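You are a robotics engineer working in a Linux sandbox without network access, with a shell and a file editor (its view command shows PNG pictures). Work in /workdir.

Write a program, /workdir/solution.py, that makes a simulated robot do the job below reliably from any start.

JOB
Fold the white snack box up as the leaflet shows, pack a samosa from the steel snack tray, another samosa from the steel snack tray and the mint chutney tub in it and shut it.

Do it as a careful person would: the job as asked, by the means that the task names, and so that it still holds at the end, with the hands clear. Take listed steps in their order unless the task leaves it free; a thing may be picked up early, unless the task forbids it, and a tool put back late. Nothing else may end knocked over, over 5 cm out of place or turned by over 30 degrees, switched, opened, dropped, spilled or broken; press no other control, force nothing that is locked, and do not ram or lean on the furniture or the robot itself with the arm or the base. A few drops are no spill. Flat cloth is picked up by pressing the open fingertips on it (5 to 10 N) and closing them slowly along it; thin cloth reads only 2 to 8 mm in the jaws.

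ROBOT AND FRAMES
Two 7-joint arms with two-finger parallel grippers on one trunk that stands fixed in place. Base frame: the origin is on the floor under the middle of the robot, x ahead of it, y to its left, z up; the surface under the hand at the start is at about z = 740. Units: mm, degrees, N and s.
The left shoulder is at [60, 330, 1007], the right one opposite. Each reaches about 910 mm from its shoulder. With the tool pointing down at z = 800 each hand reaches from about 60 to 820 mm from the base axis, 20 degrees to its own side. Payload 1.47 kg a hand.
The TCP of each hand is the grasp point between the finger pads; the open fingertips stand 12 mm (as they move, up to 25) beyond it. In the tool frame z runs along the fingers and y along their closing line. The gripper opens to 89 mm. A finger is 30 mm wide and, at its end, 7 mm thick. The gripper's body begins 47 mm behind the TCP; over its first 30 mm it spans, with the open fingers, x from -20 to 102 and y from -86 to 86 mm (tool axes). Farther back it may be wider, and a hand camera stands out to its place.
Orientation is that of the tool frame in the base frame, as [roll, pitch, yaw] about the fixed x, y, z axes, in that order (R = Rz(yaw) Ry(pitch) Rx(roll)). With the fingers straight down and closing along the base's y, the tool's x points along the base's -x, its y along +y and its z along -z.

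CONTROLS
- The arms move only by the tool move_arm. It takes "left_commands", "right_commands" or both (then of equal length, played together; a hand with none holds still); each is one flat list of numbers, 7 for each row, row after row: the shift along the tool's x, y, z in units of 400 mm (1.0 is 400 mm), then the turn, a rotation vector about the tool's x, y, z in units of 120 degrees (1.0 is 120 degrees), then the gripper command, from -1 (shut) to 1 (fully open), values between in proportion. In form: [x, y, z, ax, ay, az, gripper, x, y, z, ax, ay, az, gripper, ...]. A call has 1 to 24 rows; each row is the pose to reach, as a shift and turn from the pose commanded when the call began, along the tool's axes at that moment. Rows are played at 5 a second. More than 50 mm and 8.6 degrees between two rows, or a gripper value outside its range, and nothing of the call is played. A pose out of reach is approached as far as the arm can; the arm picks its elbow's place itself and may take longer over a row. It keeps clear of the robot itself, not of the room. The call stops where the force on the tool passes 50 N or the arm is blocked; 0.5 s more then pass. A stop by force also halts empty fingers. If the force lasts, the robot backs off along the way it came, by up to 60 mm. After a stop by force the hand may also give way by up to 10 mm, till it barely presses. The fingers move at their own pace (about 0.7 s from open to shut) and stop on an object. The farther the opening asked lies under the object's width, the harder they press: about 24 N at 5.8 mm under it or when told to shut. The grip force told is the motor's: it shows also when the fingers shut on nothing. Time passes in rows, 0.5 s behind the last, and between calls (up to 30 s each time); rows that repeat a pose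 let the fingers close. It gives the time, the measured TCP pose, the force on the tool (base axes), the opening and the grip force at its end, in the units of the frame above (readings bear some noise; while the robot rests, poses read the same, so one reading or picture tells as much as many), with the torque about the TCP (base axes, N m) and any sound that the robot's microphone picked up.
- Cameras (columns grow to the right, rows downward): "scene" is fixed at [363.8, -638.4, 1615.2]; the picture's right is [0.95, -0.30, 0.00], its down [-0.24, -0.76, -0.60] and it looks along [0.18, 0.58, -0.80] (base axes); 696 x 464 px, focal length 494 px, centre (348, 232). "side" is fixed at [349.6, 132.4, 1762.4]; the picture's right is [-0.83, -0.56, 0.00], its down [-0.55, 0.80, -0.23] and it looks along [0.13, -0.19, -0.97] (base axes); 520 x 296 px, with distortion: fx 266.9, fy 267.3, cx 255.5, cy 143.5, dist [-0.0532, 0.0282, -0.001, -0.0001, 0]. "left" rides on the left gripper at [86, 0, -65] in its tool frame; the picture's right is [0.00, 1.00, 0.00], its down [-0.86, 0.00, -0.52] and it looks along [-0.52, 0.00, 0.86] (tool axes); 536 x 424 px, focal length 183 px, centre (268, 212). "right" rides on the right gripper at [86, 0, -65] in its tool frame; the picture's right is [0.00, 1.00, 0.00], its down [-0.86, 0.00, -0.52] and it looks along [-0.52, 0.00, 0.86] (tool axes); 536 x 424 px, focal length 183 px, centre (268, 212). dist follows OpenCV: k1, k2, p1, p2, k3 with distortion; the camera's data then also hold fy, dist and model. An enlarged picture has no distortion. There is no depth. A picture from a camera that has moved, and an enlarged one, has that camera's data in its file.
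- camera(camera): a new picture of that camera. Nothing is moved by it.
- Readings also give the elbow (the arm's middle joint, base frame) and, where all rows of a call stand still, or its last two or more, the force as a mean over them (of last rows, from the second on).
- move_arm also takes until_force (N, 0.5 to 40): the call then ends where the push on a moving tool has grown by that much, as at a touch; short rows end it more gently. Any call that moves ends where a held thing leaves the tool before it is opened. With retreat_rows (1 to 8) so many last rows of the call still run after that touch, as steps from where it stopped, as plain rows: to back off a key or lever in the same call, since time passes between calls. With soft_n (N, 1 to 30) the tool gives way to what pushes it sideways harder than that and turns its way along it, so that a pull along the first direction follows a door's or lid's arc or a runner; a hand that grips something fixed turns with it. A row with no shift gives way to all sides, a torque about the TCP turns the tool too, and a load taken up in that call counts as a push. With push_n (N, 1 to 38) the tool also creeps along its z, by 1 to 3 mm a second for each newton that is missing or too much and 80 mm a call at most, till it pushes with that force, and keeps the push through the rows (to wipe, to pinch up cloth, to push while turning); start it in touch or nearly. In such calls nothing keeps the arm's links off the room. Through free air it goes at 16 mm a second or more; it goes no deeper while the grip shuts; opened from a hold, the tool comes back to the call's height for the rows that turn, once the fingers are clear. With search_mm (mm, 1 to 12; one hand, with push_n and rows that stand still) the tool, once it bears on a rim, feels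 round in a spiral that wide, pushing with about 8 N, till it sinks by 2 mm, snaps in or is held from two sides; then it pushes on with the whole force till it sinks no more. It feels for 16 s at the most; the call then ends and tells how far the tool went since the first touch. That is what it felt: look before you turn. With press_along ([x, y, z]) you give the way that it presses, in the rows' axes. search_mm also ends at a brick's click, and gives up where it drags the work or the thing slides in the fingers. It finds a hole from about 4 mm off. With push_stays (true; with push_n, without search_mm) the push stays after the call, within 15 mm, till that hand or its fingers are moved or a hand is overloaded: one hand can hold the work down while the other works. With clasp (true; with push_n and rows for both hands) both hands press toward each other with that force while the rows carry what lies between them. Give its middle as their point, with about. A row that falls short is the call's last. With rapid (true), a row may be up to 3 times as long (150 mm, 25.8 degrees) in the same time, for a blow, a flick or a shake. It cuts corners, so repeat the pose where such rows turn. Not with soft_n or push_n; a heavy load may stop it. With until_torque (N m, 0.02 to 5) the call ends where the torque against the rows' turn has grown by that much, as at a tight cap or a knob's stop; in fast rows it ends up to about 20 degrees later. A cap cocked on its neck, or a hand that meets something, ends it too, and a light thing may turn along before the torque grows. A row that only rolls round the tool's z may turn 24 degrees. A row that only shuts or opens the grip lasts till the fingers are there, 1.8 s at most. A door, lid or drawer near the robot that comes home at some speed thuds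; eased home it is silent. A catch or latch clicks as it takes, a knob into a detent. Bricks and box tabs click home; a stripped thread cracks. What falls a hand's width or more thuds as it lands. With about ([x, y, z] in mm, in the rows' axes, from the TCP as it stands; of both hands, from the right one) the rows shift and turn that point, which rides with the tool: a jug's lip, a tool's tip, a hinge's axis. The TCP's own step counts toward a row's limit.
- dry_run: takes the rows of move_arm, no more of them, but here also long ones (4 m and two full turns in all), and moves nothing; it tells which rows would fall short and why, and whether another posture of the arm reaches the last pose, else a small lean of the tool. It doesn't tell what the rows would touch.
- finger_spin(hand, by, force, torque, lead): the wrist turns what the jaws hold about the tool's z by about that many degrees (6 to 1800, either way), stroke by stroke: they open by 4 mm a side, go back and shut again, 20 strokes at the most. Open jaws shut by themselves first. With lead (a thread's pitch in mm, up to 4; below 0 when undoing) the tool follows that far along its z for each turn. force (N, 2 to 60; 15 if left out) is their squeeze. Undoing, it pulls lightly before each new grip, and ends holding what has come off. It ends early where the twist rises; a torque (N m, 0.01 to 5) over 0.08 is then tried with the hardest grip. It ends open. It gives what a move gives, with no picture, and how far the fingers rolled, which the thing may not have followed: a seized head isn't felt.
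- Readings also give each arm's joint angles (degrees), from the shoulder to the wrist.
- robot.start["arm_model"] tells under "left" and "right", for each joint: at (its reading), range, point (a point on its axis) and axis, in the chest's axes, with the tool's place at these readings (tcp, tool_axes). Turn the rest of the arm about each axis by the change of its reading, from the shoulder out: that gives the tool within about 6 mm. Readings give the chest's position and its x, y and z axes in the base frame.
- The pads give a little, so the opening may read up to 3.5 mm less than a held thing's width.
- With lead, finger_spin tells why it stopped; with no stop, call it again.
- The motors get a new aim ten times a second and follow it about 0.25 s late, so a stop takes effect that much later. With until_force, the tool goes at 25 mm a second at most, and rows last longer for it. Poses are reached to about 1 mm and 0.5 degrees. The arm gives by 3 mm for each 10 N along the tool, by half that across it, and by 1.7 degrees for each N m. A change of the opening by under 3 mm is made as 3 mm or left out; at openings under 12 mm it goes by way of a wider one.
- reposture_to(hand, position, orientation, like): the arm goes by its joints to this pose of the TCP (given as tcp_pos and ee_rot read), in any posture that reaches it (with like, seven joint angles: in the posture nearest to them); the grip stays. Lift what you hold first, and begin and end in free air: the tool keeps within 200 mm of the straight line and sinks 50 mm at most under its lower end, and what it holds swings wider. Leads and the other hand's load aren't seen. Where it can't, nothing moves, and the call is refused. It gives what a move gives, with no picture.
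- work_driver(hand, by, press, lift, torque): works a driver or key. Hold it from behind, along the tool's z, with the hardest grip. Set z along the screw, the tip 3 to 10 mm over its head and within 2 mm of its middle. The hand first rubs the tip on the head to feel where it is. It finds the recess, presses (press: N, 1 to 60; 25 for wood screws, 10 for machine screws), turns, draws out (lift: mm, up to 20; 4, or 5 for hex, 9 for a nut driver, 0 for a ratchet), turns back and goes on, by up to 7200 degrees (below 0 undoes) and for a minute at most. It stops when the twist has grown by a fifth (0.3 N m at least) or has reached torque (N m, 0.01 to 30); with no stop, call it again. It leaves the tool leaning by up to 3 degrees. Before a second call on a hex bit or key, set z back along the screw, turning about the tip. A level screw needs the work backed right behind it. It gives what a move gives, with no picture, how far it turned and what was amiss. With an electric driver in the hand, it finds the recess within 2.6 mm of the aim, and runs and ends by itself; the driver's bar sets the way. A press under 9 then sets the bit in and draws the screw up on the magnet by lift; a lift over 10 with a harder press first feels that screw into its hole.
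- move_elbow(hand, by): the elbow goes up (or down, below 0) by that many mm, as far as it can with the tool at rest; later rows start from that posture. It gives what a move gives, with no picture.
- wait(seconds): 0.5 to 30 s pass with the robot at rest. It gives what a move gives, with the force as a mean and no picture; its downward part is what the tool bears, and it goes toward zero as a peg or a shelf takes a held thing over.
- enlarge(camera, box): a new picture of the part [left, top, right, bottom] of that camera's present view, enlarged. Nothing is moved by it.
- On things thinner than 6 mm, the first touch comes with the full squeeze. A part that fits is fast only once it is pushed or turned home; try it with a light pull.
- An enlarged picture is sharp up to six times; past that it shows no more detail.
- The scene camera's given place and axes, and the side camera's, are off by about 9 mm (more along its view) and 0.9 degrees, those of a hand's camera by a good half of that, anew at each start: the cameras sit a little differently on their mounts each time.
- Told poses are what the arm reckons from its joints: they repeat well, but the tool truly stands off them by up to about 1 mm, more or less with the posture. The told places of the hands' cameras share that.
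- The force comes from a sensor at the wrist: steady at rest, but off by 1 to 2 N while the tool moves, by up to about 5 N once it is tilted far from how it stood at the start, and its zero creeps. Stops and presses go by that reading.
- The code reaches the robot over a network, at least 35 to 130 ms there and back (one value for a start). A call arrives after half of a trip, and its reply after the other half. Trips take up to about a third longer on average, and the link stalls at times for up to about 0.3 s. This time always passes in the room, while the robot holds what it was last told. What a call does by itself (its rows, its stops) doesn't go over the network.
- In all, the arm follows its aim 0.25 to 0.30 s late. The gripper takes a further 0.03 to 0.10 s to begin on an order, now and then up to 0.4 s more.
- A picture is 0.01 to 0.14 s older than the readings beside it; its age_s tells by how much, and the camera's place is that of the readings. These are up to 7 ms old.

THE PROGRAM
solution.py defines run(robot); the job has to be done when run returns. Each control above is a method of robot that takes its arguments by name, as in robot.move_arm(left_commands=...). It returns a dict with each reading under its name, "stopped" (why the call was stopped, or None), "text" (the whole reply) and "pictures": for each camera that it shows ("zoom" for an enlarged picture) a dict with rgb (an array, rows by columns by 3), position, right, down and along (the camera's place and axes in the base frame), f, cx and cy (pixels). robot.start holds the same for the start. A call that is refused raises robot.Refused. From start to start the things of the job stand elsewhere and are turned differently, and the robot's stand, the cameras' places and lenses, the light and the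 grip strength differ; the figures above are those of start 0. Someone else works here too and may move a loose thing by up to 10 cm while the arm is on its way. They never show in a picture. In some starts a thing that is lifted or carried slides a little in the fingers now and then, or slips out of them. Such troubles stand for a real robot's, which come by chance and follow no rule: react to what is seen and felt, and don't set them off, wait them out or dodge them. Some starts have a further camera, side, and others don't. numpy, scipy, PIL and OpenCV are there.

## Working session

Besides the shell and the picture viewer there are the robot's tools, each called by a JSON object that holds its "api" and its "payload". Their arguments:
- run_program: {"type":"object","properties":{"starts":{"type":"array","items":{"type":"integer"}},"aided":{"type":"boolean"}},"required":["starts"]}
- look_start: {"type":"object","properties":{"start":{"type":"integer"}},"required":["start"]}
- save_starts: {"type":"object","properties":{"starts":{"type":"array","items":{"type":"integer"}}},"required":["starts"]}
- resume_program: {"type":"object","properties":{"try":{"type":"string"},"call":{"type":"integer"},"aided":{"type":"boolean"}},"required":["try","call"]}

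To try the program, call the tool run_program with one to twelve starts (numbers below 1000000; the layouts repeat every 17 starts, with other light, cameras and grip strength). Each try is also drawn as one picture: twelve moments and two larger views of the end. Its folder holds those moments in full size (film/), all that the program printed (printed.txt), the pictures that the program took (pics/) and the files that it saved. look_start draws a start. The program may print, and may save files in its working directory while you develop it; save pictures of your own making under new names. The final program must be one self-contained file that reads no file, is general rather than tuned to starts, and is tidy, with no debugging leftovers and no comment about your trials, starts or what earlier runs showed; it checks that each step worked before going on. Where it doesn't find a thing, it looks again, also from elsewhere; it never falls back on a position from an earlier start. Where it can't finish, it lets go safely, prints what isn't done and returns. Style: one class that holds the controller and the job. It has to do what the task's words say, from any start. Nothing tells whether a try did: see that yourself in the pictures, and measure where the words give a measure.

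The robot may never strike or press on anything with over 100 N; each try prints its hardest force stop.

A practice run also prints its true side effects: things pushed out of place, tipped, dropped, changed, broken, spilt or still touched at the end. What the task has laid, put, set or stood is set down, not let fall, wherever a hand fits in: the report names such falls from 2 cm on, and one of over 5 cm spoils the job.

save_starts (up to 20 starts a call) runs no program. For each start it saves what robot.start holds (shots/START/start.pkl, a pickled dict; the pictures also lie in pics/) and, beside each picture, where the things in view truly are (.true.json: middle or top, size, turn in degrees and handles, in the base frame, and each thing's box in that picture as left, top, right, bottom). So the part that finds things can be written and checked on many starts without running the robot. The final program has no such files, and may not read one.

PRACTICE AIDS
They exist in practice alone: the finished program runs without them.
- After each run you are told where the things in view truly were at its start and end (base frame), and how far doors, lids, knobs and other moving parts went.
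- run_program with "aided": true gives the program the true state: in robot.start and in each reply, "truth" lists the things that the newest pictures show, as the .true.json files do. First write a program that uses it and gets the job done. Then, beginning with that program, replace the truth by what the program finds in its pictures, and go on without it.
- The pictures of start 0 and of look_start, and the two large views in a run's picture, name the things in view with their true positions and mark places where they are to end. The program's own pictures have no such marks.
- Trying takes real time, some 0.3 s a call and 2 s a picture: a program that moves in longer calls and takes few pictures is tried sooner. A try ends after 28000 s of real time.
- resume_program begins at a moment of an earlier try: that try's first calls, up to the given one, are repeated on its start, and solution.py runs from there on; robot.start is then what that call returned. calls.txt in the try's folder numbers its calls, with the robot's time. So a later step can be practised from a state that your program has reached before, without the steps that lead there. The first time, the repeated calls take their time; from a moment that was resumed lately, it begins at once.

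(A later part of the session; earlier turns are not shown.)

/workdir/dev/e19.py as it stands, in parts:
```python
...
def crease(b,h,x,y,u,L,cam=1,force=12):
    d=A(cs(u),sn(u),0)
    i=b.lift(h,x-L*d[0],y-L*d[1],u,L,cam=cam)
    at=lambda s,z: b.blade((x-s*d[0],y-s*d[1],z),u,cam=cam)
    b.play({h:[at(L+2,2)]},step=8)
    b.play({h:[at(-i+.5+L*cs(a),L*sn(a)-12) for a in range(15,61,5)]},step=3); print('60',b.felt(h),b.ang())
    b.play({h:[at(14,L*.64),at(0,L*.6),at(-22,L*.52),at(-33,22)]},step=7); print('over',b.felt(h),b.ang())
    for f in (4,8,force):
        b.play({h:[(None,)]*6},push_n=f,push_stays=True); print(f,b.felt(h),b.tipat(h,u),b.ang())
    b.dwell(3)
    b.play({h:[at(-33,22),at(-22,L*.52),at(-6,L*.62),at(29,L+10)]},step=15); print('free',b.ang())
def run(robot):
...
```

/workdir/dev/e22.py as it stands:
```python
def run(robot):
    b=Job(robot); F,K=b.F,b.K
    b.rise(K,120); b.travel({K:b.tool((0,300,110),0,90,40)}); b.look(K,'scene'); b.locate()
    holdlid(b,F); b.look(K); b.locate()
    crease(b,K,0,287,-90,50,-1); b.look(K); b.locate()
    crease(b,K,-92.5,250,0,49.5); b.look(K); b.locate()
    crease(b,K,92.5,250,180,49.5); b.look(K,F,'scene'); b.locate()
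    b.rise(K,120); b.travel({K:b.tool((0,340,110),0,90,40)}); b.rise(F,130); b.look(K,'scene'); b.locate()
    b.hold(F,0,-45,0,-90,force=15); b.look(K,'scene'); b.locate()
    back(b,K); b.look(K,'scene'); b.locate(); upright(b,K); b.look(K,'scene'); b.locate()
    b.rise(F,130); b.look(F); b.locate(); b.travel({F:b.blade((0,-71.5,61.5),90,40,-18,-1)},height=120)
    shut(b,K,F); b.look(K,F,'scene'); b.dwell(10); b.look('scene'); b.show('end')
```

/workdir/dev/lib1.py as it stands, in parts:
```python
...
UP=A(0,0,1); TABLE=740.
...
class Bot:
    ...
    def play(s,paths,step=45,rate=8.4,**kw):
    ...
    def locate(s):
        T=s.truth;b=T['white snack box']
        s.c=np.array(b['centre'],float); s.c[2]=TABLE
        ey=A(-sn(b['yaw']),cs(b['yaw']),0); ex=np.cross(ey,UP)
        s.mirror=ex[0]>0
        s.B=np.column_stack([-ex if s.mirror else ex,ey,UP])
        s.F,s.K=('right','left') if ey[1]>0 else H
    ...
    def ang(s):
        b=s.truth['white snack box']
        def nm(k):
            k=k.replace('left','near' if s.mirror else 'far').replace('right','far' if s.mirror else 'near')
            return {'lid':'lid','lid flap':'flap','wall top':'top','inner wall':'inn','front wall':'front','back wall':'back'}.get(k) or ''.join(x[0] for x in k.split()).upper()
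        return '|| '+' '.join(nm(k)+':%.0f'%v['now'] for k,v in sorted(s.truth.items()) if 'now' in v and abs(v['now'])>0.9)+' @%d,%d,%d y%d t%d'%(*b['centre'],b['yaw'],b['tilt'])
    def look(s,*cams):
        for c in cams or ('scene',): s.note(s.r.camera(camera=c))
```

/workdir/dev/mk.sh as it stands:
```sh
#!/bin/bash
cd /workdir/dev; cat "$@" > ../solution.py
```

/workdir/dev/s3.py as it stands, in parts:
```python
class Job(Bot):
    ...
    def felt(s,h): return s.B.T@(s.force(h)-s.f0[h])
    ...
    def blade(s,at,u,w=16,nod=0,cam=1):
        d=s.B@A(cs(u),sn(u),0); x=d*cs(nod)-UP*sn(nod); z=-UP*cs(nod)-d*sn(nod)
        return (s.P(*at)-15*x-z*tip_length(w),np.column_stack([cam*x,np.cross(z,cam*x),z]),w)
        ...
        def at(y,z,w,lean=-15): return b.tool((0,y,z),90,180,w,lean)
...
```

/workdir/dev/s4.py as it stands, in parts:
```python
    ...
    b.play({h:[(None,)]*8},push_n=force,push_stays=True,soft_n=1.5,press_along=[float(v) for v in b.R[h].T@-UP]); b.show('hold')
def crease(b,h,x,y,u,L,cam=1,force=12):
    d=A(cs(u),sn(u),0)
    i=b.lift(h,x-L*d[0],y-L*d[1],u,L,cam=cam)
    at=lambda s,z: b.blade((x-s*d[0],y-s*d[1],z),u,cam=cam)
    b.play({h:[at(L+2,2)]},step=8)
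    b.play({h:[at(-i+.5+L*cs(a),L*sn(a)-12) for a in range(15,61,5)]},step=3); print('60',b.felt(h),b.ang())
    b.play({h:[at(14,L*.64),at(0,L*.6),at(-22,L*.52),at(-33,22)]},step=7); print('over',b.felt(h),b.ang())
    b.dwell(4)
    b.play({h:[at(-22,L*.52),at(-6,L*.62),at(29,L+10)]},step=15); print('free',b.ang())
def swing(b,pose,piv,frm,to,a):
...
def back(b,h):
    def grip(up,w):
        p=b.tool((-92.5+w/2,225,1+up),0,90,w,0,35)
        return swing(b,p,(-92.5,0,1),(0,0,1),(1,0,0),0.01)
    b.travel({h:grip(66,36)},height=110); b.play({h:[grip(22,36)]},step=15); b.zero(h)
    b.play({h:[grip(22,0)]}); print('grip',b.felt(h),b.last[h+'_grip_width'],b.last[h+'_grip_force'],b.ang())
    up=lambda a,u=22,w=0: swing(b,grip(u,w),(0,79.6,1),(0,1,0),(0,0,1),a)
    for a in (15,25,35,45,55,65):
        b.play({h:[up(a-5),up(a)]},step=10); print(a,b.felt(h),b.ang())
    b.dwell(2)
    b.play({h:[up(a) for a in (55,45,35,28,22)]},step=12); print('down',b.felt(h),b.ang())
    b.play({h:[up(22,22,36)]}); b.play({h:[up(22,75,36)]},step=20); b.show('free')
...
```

```bash
cd /workdir; head -30 runs/061_start8/printed.txt | sed 's/front:90 inn:9. FBE:88//; s/top:8. //; s/NBE:88 //; s/[FN]S:9. //g' | cut -c1-170
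```

```text
hold t268 | l [ 23.2 168.4   6.9] F[ 1.5 -2.9 27.7] w53 | r [ -1.2 298.4 109.6] F[0.3 0.5 0. ] w40 ||  @407,-143,741 y171 t0
lift [0.1 3.8 0.5] i0.1 z0.4 [-1.2  8.8  0.2] ||  flap:16 @407,-143,741 y171 t0
30 [-1.1  6.7  1.6] ||  flap:32 @407,-143,741 y171 t0
60 [-0.8  3.   2.2] ||  flap:61 @407,-143,741 y171 t0
over [0.1 1.3 0.9] ||  flap:151 @407,-143,741 y171 t0
free ||  flap:87 @407,-143,741 y171 t0
lift [-5.1  0.   0.4] i-0.1 z1.4 [-6.7  0.4 -0.2] ||  FLW:17 flap:87 @407,-143,741 y171 t0
30 [-5.8  0.3  0.9] ||  FLW:32 flap:87 @407,-143,741 y171 t0
60 [-3.5 -0.3  2.5] ||  FLW:61 flap:87 @407,-143,741 y171 t0
over [-0.9  0.3  1.1] ||  FLW:152 flap:87 @407,-143,741 y171 t0
free ||  FLW:88 flap:87 @407,-143,741 y171 t0
lift [4.9 2.2 2.9] i0.1 z-4.1 [ 6.6 -0.3 -0.4] ||  FLW:88 flap:87 NLW:13 @407,-143,741 y171 t0
30 [8.8 2.5 2.1] ||  FLW:88 flap:87 NLW:28 @407,-143,741 y171 t0
60 [3.9 0.3 2.9] ||  FLW:88 flap:87 NLW:61 @408,-143,741 y172 t0
over [1.8 0.6 1. ] ||  FLW:88 flap:87 NLW:152 @408,-143,741 y172 t0
free ||  FLW:88 flap:87 NLW:88 @408,-143,741 y172 t0
hold t382 | l [ 22.1 -43.9   2.1] F[ 1.  -0.9 15.2] w47 | r [ -4.1 344.4 109.8] F[0.6 0.4 0.2] w40 ||  FLW:88 flap:86 NLW:88 @406,-139,741 y172 t0
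grip [ 1.2 -1.4  0.3] 2.0 24.1 ||  FLW:90 flap:86 NLW:88 @406,-139,741 y172 t0
15 [ 1.4 -0.9 -1.8] || back:14  FLW:90 flap:86 NLW:88 @406,-140,741 y172 t0
25 [ 1.2 -0.  -2.3] || back:25  FLW:90 flap:86 NLW:88 @406,-140,741 y172 t0
35 [ 1.1  0.2 -2.1] || back:35  FLW:90 flap:86 NLW:88 @406,-140,741 y172 t0
45 [ 1.   0.5 -2.2] || back:45  FLW:90 flap:86 NBE:89 NLW:88 @406,-140,741 y172 t0
55 [-0.4  0.  -2.7] || back:56  FLW:90 lid:-1 flap:86 NBE:89 NLW:88 @406,-140,741 y172 t0
65 [ 0.   0.6 -2.1] || back:66 front:90 inn:92 FBE:89 FLW:90 lid:-1 flap:86 NBE:89 NLW:88 @406,-140,741 y172 t0
down [-1.4 -0.2 -0.4] || back:23  FLW:90 flap:86 NBE:89 NLW:88 @406,-139,741 y172 t0
free t404 | l [ 22.6 -44.6   2.3] F[ 0.2  0.2 14.3] w47 | r [-74.  186.1 125.1] F[ 0.5  0.4 -0.3] w36 || back:23  FLW:88 flap:86 NBE:89 NLW:88 @406,-139,741 y172 t0
range(10, 26, 5) [-0.2  0.5  0.3] || back:23  FLW:88 flap:86 NBE:89 NLW:88 @406,-139,741 y172 t0
range(30, 46, 5) [0.3 0.2 0. ] || back:23  FLW:88 lid:3 flap:86 NBE:89 NLW:88 @406,-139,741 y172 t0
range(50, 71, 5) [-0.2  0.4  0. ] || back:65 front:90 inn:92 FBE:89 FLW:88 lid:7 flap:86 NBE:89 NLW:88 @406,-139,741 y172 t0
range(75, 91, 5) [-0.2  0.6  0.2] || back:85 front:90 inn:92 FBE:89 FLW:88 lid:8 flap:86 NBE:89 NLW:88 @406,-139,741 y172 t0
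```

```bash
cd /workdir/dev; python - <<'E'
s=open('s4.py').read()
s=s.replace("def crease(b,h,x,y,u,L,cam=1,force=12):","def crease(b,h,x,y,u,L,cam=1,zend=22):").replace("at(-33,22)]},step=7)","at(-33,22),at(-33,zend)]},step=7)").replace("b.play({h:[at(-22,L*.52),at(-6","b.play({h:[at(-33,22),at(-22,L*.52),at(-6")
s=s.replace("(0,0,1),(1,0,0),0.01)","(0,0,1),(1,0,0),5)")
s=s.replace("""print(a,b.felt(h),b.ang())
    b.play({g:""","""print(a,b.felt(h),b.ang())
        if np.linalg.norm(b.felt(h))>7: return
    b.play({g:""")
open('s4.py','w').write(s)
s=open('e22.py').read().replace("250,0,49.5)","250,0,49.5,zend=14)").replace("250,180,49.5)","250,180,49.5,zend=14)")
open('e22.py','w').write(s)
E
sh mk.sh lib1.py s3.py s4.py e22.py
```

```text
(no output)
```

{"api": "resume_program", "payload": {"try": "053_start8", "call": 126, "aided": true}}

```text
start 8: the program ran to its end; ended at 353 s after 45 calls; force stops 0; side effects: snack box lid is still touched; snack box right dust is still touched; picture: runs/062_start8/film.png
truly, at the start (base frame, mm): white snack box middle [407.0, -139.0, 741.0], turned 172.0 degrees; samosa middle [629.0, 284.0, 754.0], turned -180.0 degrees; white snack box inside top [407.0, -140.0, 742.0], turned 172.0 degrees; samosa middle [623.0, 200.0, 754.0], turned -130.0 degrees; mint chutney tub middle [605.0, 114.0, 756.0], turned 172.0 degrees; white snack box left side middle [530.0, -155.0, 741.0], turned to 0.0 degrees (shut 90.0, open 0.0); white snack box left back ear middle [516.0, -261.0, 741.0], turned to 0.0 degrees (shut 90.0, open 0.0); white snack box left front ear middle [544.0, -50.0, 741.0], turned to -0.0 degrees (shut 90.0, open 0.0); white snack box back wall middle [393.0, -245.0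, 741.0], turned to -0.0 degrees (shut 90.0, open 0.0); white snack box left lid wing middle [492.0, -368.0, 741.0], turned to 0.0 degrees (shut 90.0, open 0.0); snack box leaflet middle [807.0, -105.0, 873.0], turned -90.0 degrees; white snack box front wall middle [422.0, -32.0, 741.0], turned to -0.0 degrees (shut 90.0, open 0.0); white snack box lid middle [379.0, -348.0, 741.0], turned to 0.0 degrees (shut 90.0, open 0.0); white snack box wall top middle [426.0, -2.0, 741.0], turned to -0.0 degrees (shut 90.0, open 0.0); steel snack tray middle [617.0, 203.0, 746.0], turned 172.0 degrees; white snack box inner wall middle [430.0, 28.0, 741.0], turned to -0.0 degrees (shut 90.0, open 0.0)
truly, at the end (base frame, mm): white snack box middle [407.0, -143.0, 741.0], turned 171.0 degrees; samosa middle [629.0, 284.0, 754.0], turned -180.0 degrees; white snack box inside top [407.0, -145.0, 742.0], turned 171.0 degrees; samosa middle [623.0, 200.0, 754.0], turned -130.0 degrees; mint chutney tub middle [605.0, 114.0, 756.0], turned 172.0 degrees; white snack box back wall middle [391.0, -250.0, 741.0], turned to -0.2 degrees (shut 90.0, open 0.0); white snack box right lid wing middle [262.0, -339.0, 745.0], turned to 12.0 degrees (shut 90.0, open 0.0); white snack box lid middle [375.0, -353.0, 741.0], turned to 0.2 degrees (shut 90.0, open 0.0); white snack box left back ear middle [461.0, -231.0, 769.0], turned to 88.2 degrees (shut 90.0, open 0.0); white snack box right back ear middle [330.0, -210.0, 768.0], turned to 88.4 degrees (shut 90.0, open 0.0); white snack box left lid wing middle [464.0, -370.0, 763.0], turned to 94.0 degrees (shut 90.0, open 0.0); white snack box lid flap middle [363.0, -429.0, 765.0], turned to 86.7 degrees (shut 90.0, open 0.0); white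 snack box left side middle [502.0, -158.0, 769.0], turned to 90.4 degrees (shut 90.0, open 0.0); white snack box right side middle [313.0, -129.0, 769.0], turned to 91.0 degrees (shut 90.0, open 0.0); white snack box inner wall middle [419.0, -70.0, 770.0], turned to 91.4 degrees (shut 90.0, open 0.0); white snack box wall top middle [419.0, -67.0, 797.0], turned to 87.8 degrees (shut 90.0, open 0.0)
truly, parts that move: white snack box left side turns from 90 (shut) to 0 (open) degrees: 0 at the start, 0 to 90.5 on the way, 90.4 at the end; white snack box left back ear turns from 90 (shut) to 0 (open) degrees: 0 at the start, 0 to 88.3 on the way, 88.2 at the end; white snack box left front ear turns from 90 (shut) to 0 (open) degrees: -0 at the start, -0 to -0 on the way, -0 at the end; white snack box back wall turns from 90 (shut) to 0 (open) degrees: -0 at the start, -0.2 to 0.2 on the way, -0.2 at the end; white snack box left lid wing turns from 90 (shut) to 0 (open) degrees: 0 at the start, 0 to 162.9 on the way, 94 at the end; white snack box front wall turns from 90 (shut) to 0 (open) degrees: -0 at the start, -0 to 89.5 on the way, 89.5 at the end; white snack box lid turns from 90 (shut) to 0 (open) degrees: 0 at the start, -0.2 to 0.2 on the way, 0.2 at the end; white snack box wall top turns from 90 (shut) to 0 (open) degrees: -0 at the start, -0 to 88.1 on the way, 87.8 at the end
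hold t268 | l [ 23.3 168.8   6.8] F[ 1.3 -2.7 27.6] w52 | r [ -1.2 298.6 109.3] F[0.2 0.3 0. ] w40 || front:90 inn:91 FBE:88 FS:90 NBE:88 NS:91 top:88 @407,-143,741 y171 t0
lift [0.9 5.4 0.6] i0.2 z0.2 [-1.2  8.7  0.5] || front:90 inn:91 FBE:88 FS:90 flap:16 NBE:88 NS:91 top:88 @407,-143,741 y171 t0
30 [-1.2  6.8  1.6] || front:90 inn:91 FBE:88 FS:90 flap:32 NBE:88 NS:91 top:88 @407,-143,741 y171 t0
60 [-0.7  2.9  2.2] || front:90 inn:91 FBE:88 FS:90 flap:61 NBE:88 NS:91 top:88 @407,-143,741 y171 t0
over [-0.1  1.1  0.8] || front:90 inn:91 FBE:88 FS:90 flap:150 NBE:88 NS:91 top:88 @407,-143,741 y171 t0
free || front:90 inn:91 FBE:88 FS:90 flap:87 NBE:88 NS:91 top:88 @407,-143,741 y171 t0
lift [-5.2 -0.8  0.2] i-0.3 z1.3 [-6.4 -0.5 -0.6] || front:90 inn:91 FBE:88 FLW:18 FS:90 flap:87 NBE:88 NS:91 top:88 @407,-143,741 y171 t0
30 [-5.5  0.   0.7] || front:90 inn:91 FBE:88 FLW:32 FS:90 flap:87 NBE:88 NS:91 top:88 @407,-143,741 y171 t0
60 [-3.9 -0.2  2.7] || front:90 inn:91 FBE:88 FLW:60 FS:90 flap:87 NBE:88 NS:91 top:88 @407,-143,741 y171 t0
over [ 0.2 -0.7  1.6] || front:90 inn:91 FBE:88 FLW:163 FS:90 flap:87 NBE:88 NS:91 top:88 @407,-143,741 y171 t0
free || front:90 inn:91 FBE:88 FLW:94 FS:90 flap:87 NBE:88 NS:91 top:88 @407,-143,741 y171 t0
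lift [5.2 1.3 2.8] i0.1 z-5.0 [8.3 2.2 0. ] || front:90 inn:91 FBE:88 FLW:94 FS:90 flap:87 NBE:88 NLW:13 NS:91 top:88 @407,-143,741 y171 t0
30 [8.6 1.9 2. ] || front:90 inn:91 FBE:88 FLW:94 FS:90 flap:87 NBE:88 NLW:29 NS:91 top:88 @407,-143,741 y171 t0
SHORT right 7.3 mm 3.0 deg [31.5, -107.8, -91.2, 181.1, -88.7, 110.1, 42.4] ['right hand out of reach, approached as far as the arm can: row 2 (row 2: joint 4 at its end (1 is at the shoulder); short by 5.0 mm and 3.0 degrees)']
```

```bash
cd /workdir/dev; python - <<'E'
s=open('s4.py').read()
s=s.replace("at=lambda s,z: b.blade((x-s*d[0],y-s*d[1],z),u,cam=cam)","at=lambda s,z: b.blade((x-s*d[0],y-s*d[1],z),u,cam=cam,nod=np.interp(s,[20,50],[0,14]))")
open('s4.py','w').write(s)
s=open('e22.py').read().split('\n')
open('e23.py','w').write('\n'.join(s[:2]+["    b.play({F:[(None,)]*4},push_n=28,push_stays=True,press_along=[float(v) for v in b.R[F].T@-UP]); b.look(K,'scene'); b.locate()"]+s[6:]))
E
cat e23.py; sh mk.sh lib1.py s3.py s4.py e23.py; tail -14 ../runs/062_start8/calls.txt
```

```text
def run(robot):
    b=Job(robot); F,K=b.F,b.K
    b.play({F:[(None,)]*4},push_n=28,push_stays=True,press_along=[float(v) for v in b.R[F].T@-UP]); b.look(K,'scene'); b.locate()
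    crease(b,K,92.5,250,180,49.5,zend=14); b.look(K,F,'scene'); b.locate()
    b.rise(K,120); b.travel({K:b.tool((0,340,110),0,90,40)}); b.rise(F,130); b.look(K,'scene'); b.locate()
    b.hold(F,0,-45,0,-90,force=15); b.look(K,'scene'); b.locate()
    back(b,K); b.look(K,'scene'); b.locate(); upright(b,K); b.look(K,'scene'); b.locate()
    b.rise(F,130); b.look(F); b.locate(); b.travel({F:b.blade((0,-71.5,61.5),90,40,-18,-1)},height=120)
    shut(b,K,F); b.look(K,F,'scene'); b.dwell(10); b.look('scene'); b.show('end')
158 321.6 s move_arm
159 324.8 s move_arm
160 329.3 s wait
161 331.6 s move_arm
162 331.6 s camera
163 332.9 s move_arm
164 336.9 s reposture_to
165 338.7 s move_arm
166 340.9 s move_arm
167 342.9 s move_arm
168 346.4 s move_arm
169 348.8 s move_arm
170 350.4 s move_arm
171 353.3 s move_arm
```

```bash
cd /workdir; ls; ls dev; ls runs | tail -10; cat dev/lib1.py
```

```text
dev
pics
runs
shots
solution.py
start0
t_geo.py
t_list.py
tile.py
v
arm.json
e1.py
e10.py
e11.py
e12.py
e13.py
e14.py
e15.py
e16.py
e17.py
e18.py
e19.py
e2.py
e20.py
e21.py
e22.py
e23.py
e3.py
e4.py
e5.py
e6.py
e7.py
e8.py
e9.py
lib0.py
lib1.py
mk.sh
ortho.py
outl.py
s1.py
s2.py
s3.py
s4.py
topv.py
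053_start8
054_start8
055_start8
056_start8
057_start8
058_start8
059_start8
060_start8
061_start8
062_start8
import numpy as np, json, time
from scipy.spatial.transform import Rotation as Rot
np.set_printoptions(precision=1,suppress=True,linewidth=200)
def A(*a): return np.array(a,float)
def unit(v): return np.asarray(v,float)/np.linalg.norm(v)
def turn(ax,d): return Rot.from_rotvec(unit(ax)*np.radians(d)).as_matrix()
def cs(d): return np.cos(np.radians(d))
def sn(d): return np.sin(np.radians(d))
def wrap(d): return (d+180)%360-180
def heading(v): return np.degrees(np.arctan2(v[1],v[0]))
UP=A(0,0,1); TABLE=740.
H=('left','right')
SHOULDER={'left':A(60,330,1007),'right':A(60,-330,1007)}
def tip_length(w): return 12+np.sqrt(55**2-(w/2-9)**2)-42.04
from scipy.optimize import least_squares
ARM={'left': {'at': [30.84, -21.34, -18.43, 128.63, -6.97, 71.78, -164.22], 'range': [[-175.0, 175.0], [-116.0, 118.0], [-175.0, 175.0], [-3.0, 181.0], [-175.0, 175.0], [-95.0, 178.0], [-175.0, 175.0]], 'point': [[60.0, 330.0, 0.0], [60.0, 330.0, 0.0], [-31.6, 384.7, 272.9], [16.8, 375.1, 291.0], [355.6, 289.2, 257.4], [355.6, 289.2, 257.4], [428.8, 268.5, 160.4]], 'axis': [[0.0, 0.0, -1.0], [0.5126, 0.8586, 0.0], [0.3125, -0.1865, -0.9314], [0.2335, 0.9655, -0.115], [-0.9144, 0.2583, 0.3118], [0.272, 0.9623, 0.0004], [-0.001, -0.0001, 1.0]], 'slides': [False, False, False, False, False, False, False], 'tcp': [429.0, 268.5, 10.6], 'tool_axes': [[-1.0, 0.0001, -0.001], [0.0001, 1.0, 0.0001], [0.001, 0.0001, -1.0]]}, 'right': {'at': [-58.26, 36.19, 89.62, 106.86, -37.57, 76.3, -138.29], 'range': [[-175.0, 175.0], [-116.0, 118.0], [-175.0, 175.0], [-3.0, 181.0], [-175.0, 175.0], [-95.0, 178.0], [-175.0, 175.0]], 'point': [[60.0, -330.0, 0.0], [60.0, -330.0, 0.0], [151.0, -477.1, 236.5], [195.8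, -449.7, 236.3], [486.8, -254.4, 214.6], [486.8, -254.4, 214.6], [543.7, -204.2, 117.5]], 'axis': [[0.0, 0.0, 1.0], [0.8504, 0.5261, 0.0], [0.3106, -0.5021, 0.8071], [-0.419, 0.6899, 0.5904], [0.7264, 0.6448, -0.2379], [-0.6643, 0.7475, -0.0024], [0.0008, -0.0025, -1.0]], 'slides': [False, False, False, False, False, False, False], 'tcp': [543.8, -204.6, -32.3], 'tool_axes': [[-1.0, 0.0015, -0.0008], [0.0015, 1.0, -0.0025], [0.0008, -0.0025, -1.0]]}}
class Bot:
    def __init__(s,robot):
        s.r=robot; s.last=robot.start; s.truth={}; s.nshort=0
        s.p={};s.R={};s.w={}
        s.note(robot.start)
        if 'left_tcp_pos' not in s.last: s.note(robot.wait(seconds=0.5))
        for h in H:
            s.sync(h); s.w[h]=s.last[h+'_grip_width']; s.w[h]=0 if s.w[h]<6 else 80 if 80<s.w[h]<85.5 else s.w[h]
        s.locate()
    def note(s,r):
        if 'left_tcp_pos' in r: s.last=r
        for t in r.get('truth') or []:
            s.truth[t['name'].replace('white snack box ','')]=t
        return r
    def pos(s,h): return np.array(s.last[h+'_tcp_pos'],float)
    def rot(s,h): return Rot.from_euler('xyz',s.last[h+'_ee_rot'],degrees=True).as_matrix()
    def force(s,h): return np.array(s.last[h+'_force'],float)
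    def sync(s,h): s.p[h]=s.pos(h); s.R[h]=s.rot(h)
    def rows(s,paths,step,rate):
        n=max(len(v) for v in paths.values())
        cur={h:(s.p[h],s.R[h],s.w[h]) for h in paths}; out={h:[] for h in paths}
        for i in range(n):
            nxt={}
            for h,v in paths.items():
                q=list(v[min(i,len(v)-1)])+[None]*3
                nxt[h]=tuple(cur[h][k] if q[k] is None else q[k] for k in range(3))
            rv={h:Rot.from_matrix(cur[h][1].T@nxt[h][1]).as_rotvec() for h in paths}
            m=max(1,*[int(np.ceil(max(np.linalg.norm(nxt[h][0]-cur[h][0])/step,np.degrees(np.linalg.norm(rv[h]))/rate)-1e-6)) for h in paths])
            for h in paths:
                for f in np.arange(1,m+1)/m:
                    out[h].append((cur[h][0]+(nxt[h][0]-cur[h][0])*f,cur[h][1]@Rot.from_rotvec(rv[h]*f).as_matrix(),cur[h][2]+(nxt[h][2]-cur[h][2])*f))
            cur=nxt
        return out
    def enc(s,h,rows):
        o=[]
        for p,R,w in rows:
            o+=[*(s.R[h].T@(p-s.p[h])/400),*(np.degrees(Rot.from_matrix(s.R[h].T@R).as_rotvec())/120),np.clip(w/44.5-1,-1,1)]
        return [float(x) for x in o]
    def play(s,paths,step=45,rate=8.4,**kw):
        rows=s.rows(paths,step,rate); n=len(next(iter(rows.values())))
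        per=int(np.ceil(n/np.ceil(n/24)))
        for i in range(0,n,per):
            j=min(n,i+per)
            r=s.note(s.r.move_arm(**{h+'_commands':s.enc(h,v[i:j]) for h,v in rows.items()},**kw))
            for h,v in rows.items(): s.p[h],s.R[h],s.w[h]=v[j-1]
            if r['stopped'] or 'push_n' in kw or 'soft_n' in kw:
                for h in rows: s.sync(h)
            for h in rows:
                e=np.linalg.norm(s.pos(h)-s.p[h]); a=np.degrees(Rot.from_matrix(s.rot(h).T@s.R[h]).magnitude())
                if (e>6+0.6*np.linalg.norm(s.force(h)) or a>3.5) and ('short' in r['text'] or e>45):
                    print('SHORT',h,'%.1f mm %.1f deg'%(e,a),s.last[h+'_joint angles'],[l for l in r['text'].split('\n') if 'short' in l or 'reach' in l]); raise SystemExit
            for l in r['text'].split('\n'):
                if 'sound' in l or 'click' in l: print('HEARD',l)
            if r['stopped']:
                if 'left the tool' in r['stopped']:
                    k=i+int(r['stopped'].split('row ')[1].split()[0])-1
                    return s.play({h:v[k:] for h,v in rows.items()},step,rate,**kw)
                if 'until_force' not in kw:
                    print('STOPPED',r['stopped']); s.show(); raise SystemExit
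                return r
        return r
    def locate(s):
        T=s.truth;b=T['white snack box']
        s.c=np.array(b['centre'],float); s.c[2]=TABLE
        ey=A(-sn(b['yaw']),cs(b['yaw']),0); ex=np.cross(ey,UP)
        s.mirror=ex[0]>0
        s.B=np.column_stack([-ex if s.mirror else ex,ey,UP])
        s.F,s.K=('right','left') if ey[1]>0 else H
    def P(s,x,y,z): return s.c+s.B@A(x,y,z)
    def tool(s,at,u,cam,w,lean=0,nod=0):
        """at: lower pad edge of the finger toward heading u (box frame); cam: heading near which the camera lies"""
        a=s.B@A(cs(u),sn(u),0); x=np.cross(a,UP); x*=np.sign(x@s.B@A(cs(cam),sn(cam),0))
        z=-UP
        a,z=a*cs(lean)+z*sn(lean),z*cs(lean)-a*sn(lean)
        x,z=x*cs(nod)+z*sn(nod),z*cs(nod)-x*sn(nod)
        return (s.P(*at)-a*w/2-z*tip_length(w),np.column_stack([x,np.cross(z,x),z]),w)
    def twist(s,h,p,R):
        tilt=Rot.align_vectors([-UP],[R[:,2]])[0].as_matrix()
        return wrap(heading(tilt@R[:,0])-heading(p-SHOULDER[h])),Rot.from_matrix(tilt.T).as_rotvec()
    def route(s,h,goal,height,away=0):
        p0,R0=s.p[h],s.R[h]; p1,R1,w=goal
        a=A(p0[0],p0[1],max(p0[2],TABLE+height)); b=A(p1[0],p1[1],max(p1[2],TABLE+height))
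        t0,v0=s.twist(h,p0,R0); t1,v1=s.twist(h,p1,R1)
        j7=s.last[h+'_joint angles'][6]*(1 if h=='left' else -1)
        t0+=360*round((j7-t0)/360)
        off=A(0,away if h=='left' else -away,0)
        out=[(a,R0,None)]
        def pose(p,f): return (p,Rot.from_rotvec(v0+(v1-v0)*f).as_matrix()@turn(UP,heading(p-SHOULDER[h])+t0+(t1-t0)*f)@np.diag([1.,-1,-1]),w)
        if away: out.append(pose(a+off,0))
        out+=[pose(a+off+(b-a)*f,f) for f in (.25,.5,.75,1)]
        if away: out.append(pose(b,1))
        return out+[goal]
    def free(s,paths):
        rows=s.rows(paths,4000,720)
        r=s.r.dry_run(**{h+'_commands':s.enc(h,v) for h,v in rows.items()})
        if getattr(s,'verbose',0): print('DRY',{k:v for k,v in r.items() if k!='truth'})
        return 'short' not in r['text']
    def fk(s,h,q):
        m=ARM[h]; R=np.eye(3); t=np.zeros(3)
        for p,a,d in zip(np.array(m['point']),m['axis'],q-np.array(m['at'])):
            Q=turn(a,d); t=t+R@(p-Q@p); R=R@Q
        return R@m['tcp']+t+A(0,0,1007),R@np.array(m['tool_axes']).T
    def ik(s,h,p,R):
        sg=-1 if h=='left' else 1; d=np.linalg.norm((p-SHOULDER[h])[:2])
        j2,j4=np.interp(d,[300,660],[-10,50]),np.interp(d,[300,660],[165,75])
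        q0=A(sg*heading(p-SHOULDER[h]),j2,j4,0,180-j2-j4,-sg*s.twist(h,p,R)[0])
        def miss(q):
            pp,RR=s.fk(h,np.insert(q,2,0)); return np.r_[pp-p,Rot.from_matrix(RR.T@R).as_rotvec()*200]
        return np.insert(least_squares(miss,q0,max_nfev=20).x,2,0)
    def hop(s,h,p,R):
        q=s.ik(h,p,R); t=s.last['time']
        r=s.note(s.r.reposture_to(hand=h,position=[float(v) for v in p],orientation=[float(v) for v in Rot.from_matrix(R).as_euler('xyz',degrees=True)],like=[float(v) for v in q]))
        if getattr(s,'verbose',0): print('hop',q,s.last[h+'_joint angles'],'%.1f s'%(s.last['time']-t),s.pos(h)-p,r['stopped'])
        s.p[h],s.R[h]=p,R
    def travel(s,goals,height=130):
        for h,g in goals.items():
            over=A(*g[0][:2],max(g[0][2],TABLE+height))
            ease=[(g[0]+UP*k,g[1],g[2]) for k in (30,15,6,0) if k==0 or g[0][2]+k<over[2]]
            q=np.array(s.last[h+'_joint angles']); dq=s.ik(h,over,g[1])-q
            if abs(q[2])<25 and np.abs(dq).max()<100:
                s.play({h:[(A(*s.p[h][:2],max(s.p[h][2],TABLE+height)),),(over,g[1],g[2])]+ease}); continue
            up=max(height,150)
            if s.p[h][2]<TABLE+up-5: s.play({h:[(A(*s.p[h][:2],TABLE+up),)]})
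            s.hop(h,A(*g[0][:2],max(g[0][2],TABLE+up)),g[1])
            s.play({h:[(None,None,g[2])]+ease})
    def tipat(s,h,u):
        R=s.rot(h); w=s.last[h+'_grip_width']; a=R[:,1]*np.sign(R[:,1]@s.B@A(cs(u),sn(u),0))
        return s.B.T@(s.pos(h)+a*w/2+R[:,2]*tip_length(w)-s.c)
    def show(s,tag='',**us):
        l=s.last
        print(tag,'t%.0f'%l['time'],*[f"| {h[0]} {s.tipat(h,us.get(h,0))} F{s.B.T@s.force(h)} w{l[h+'_grip_width']:.0f}" for h in H],s.ang())
    def ang(s):
        b=s.truth['white snack box']
        def nm(k):
            k=k.replace('left','near' if s.mirror else 'far').replace('right','far' if s.mirror else 'near')
            return {'lid':'lid','lid flap':'flap','wall top':'top','inner wall':'inn','front wall':'front','back wall':'back'}.get(k) or ''.join(x[0] for x in k.split()).upper()
        return '|| '+' '.join(nm(k)+':%.0f'%v['now'] for k,v in sorted(s.truth.items()) if 'now' in v and abs(v['now'])>0.9)+' @%d,%d,%d y%d t%d'%(*b['centre'],b['yaw'],b['tilt'])
    def look(s,*cams):
        for c in cams or ('scene',): s.note(s.r.camera(camera=c))
```

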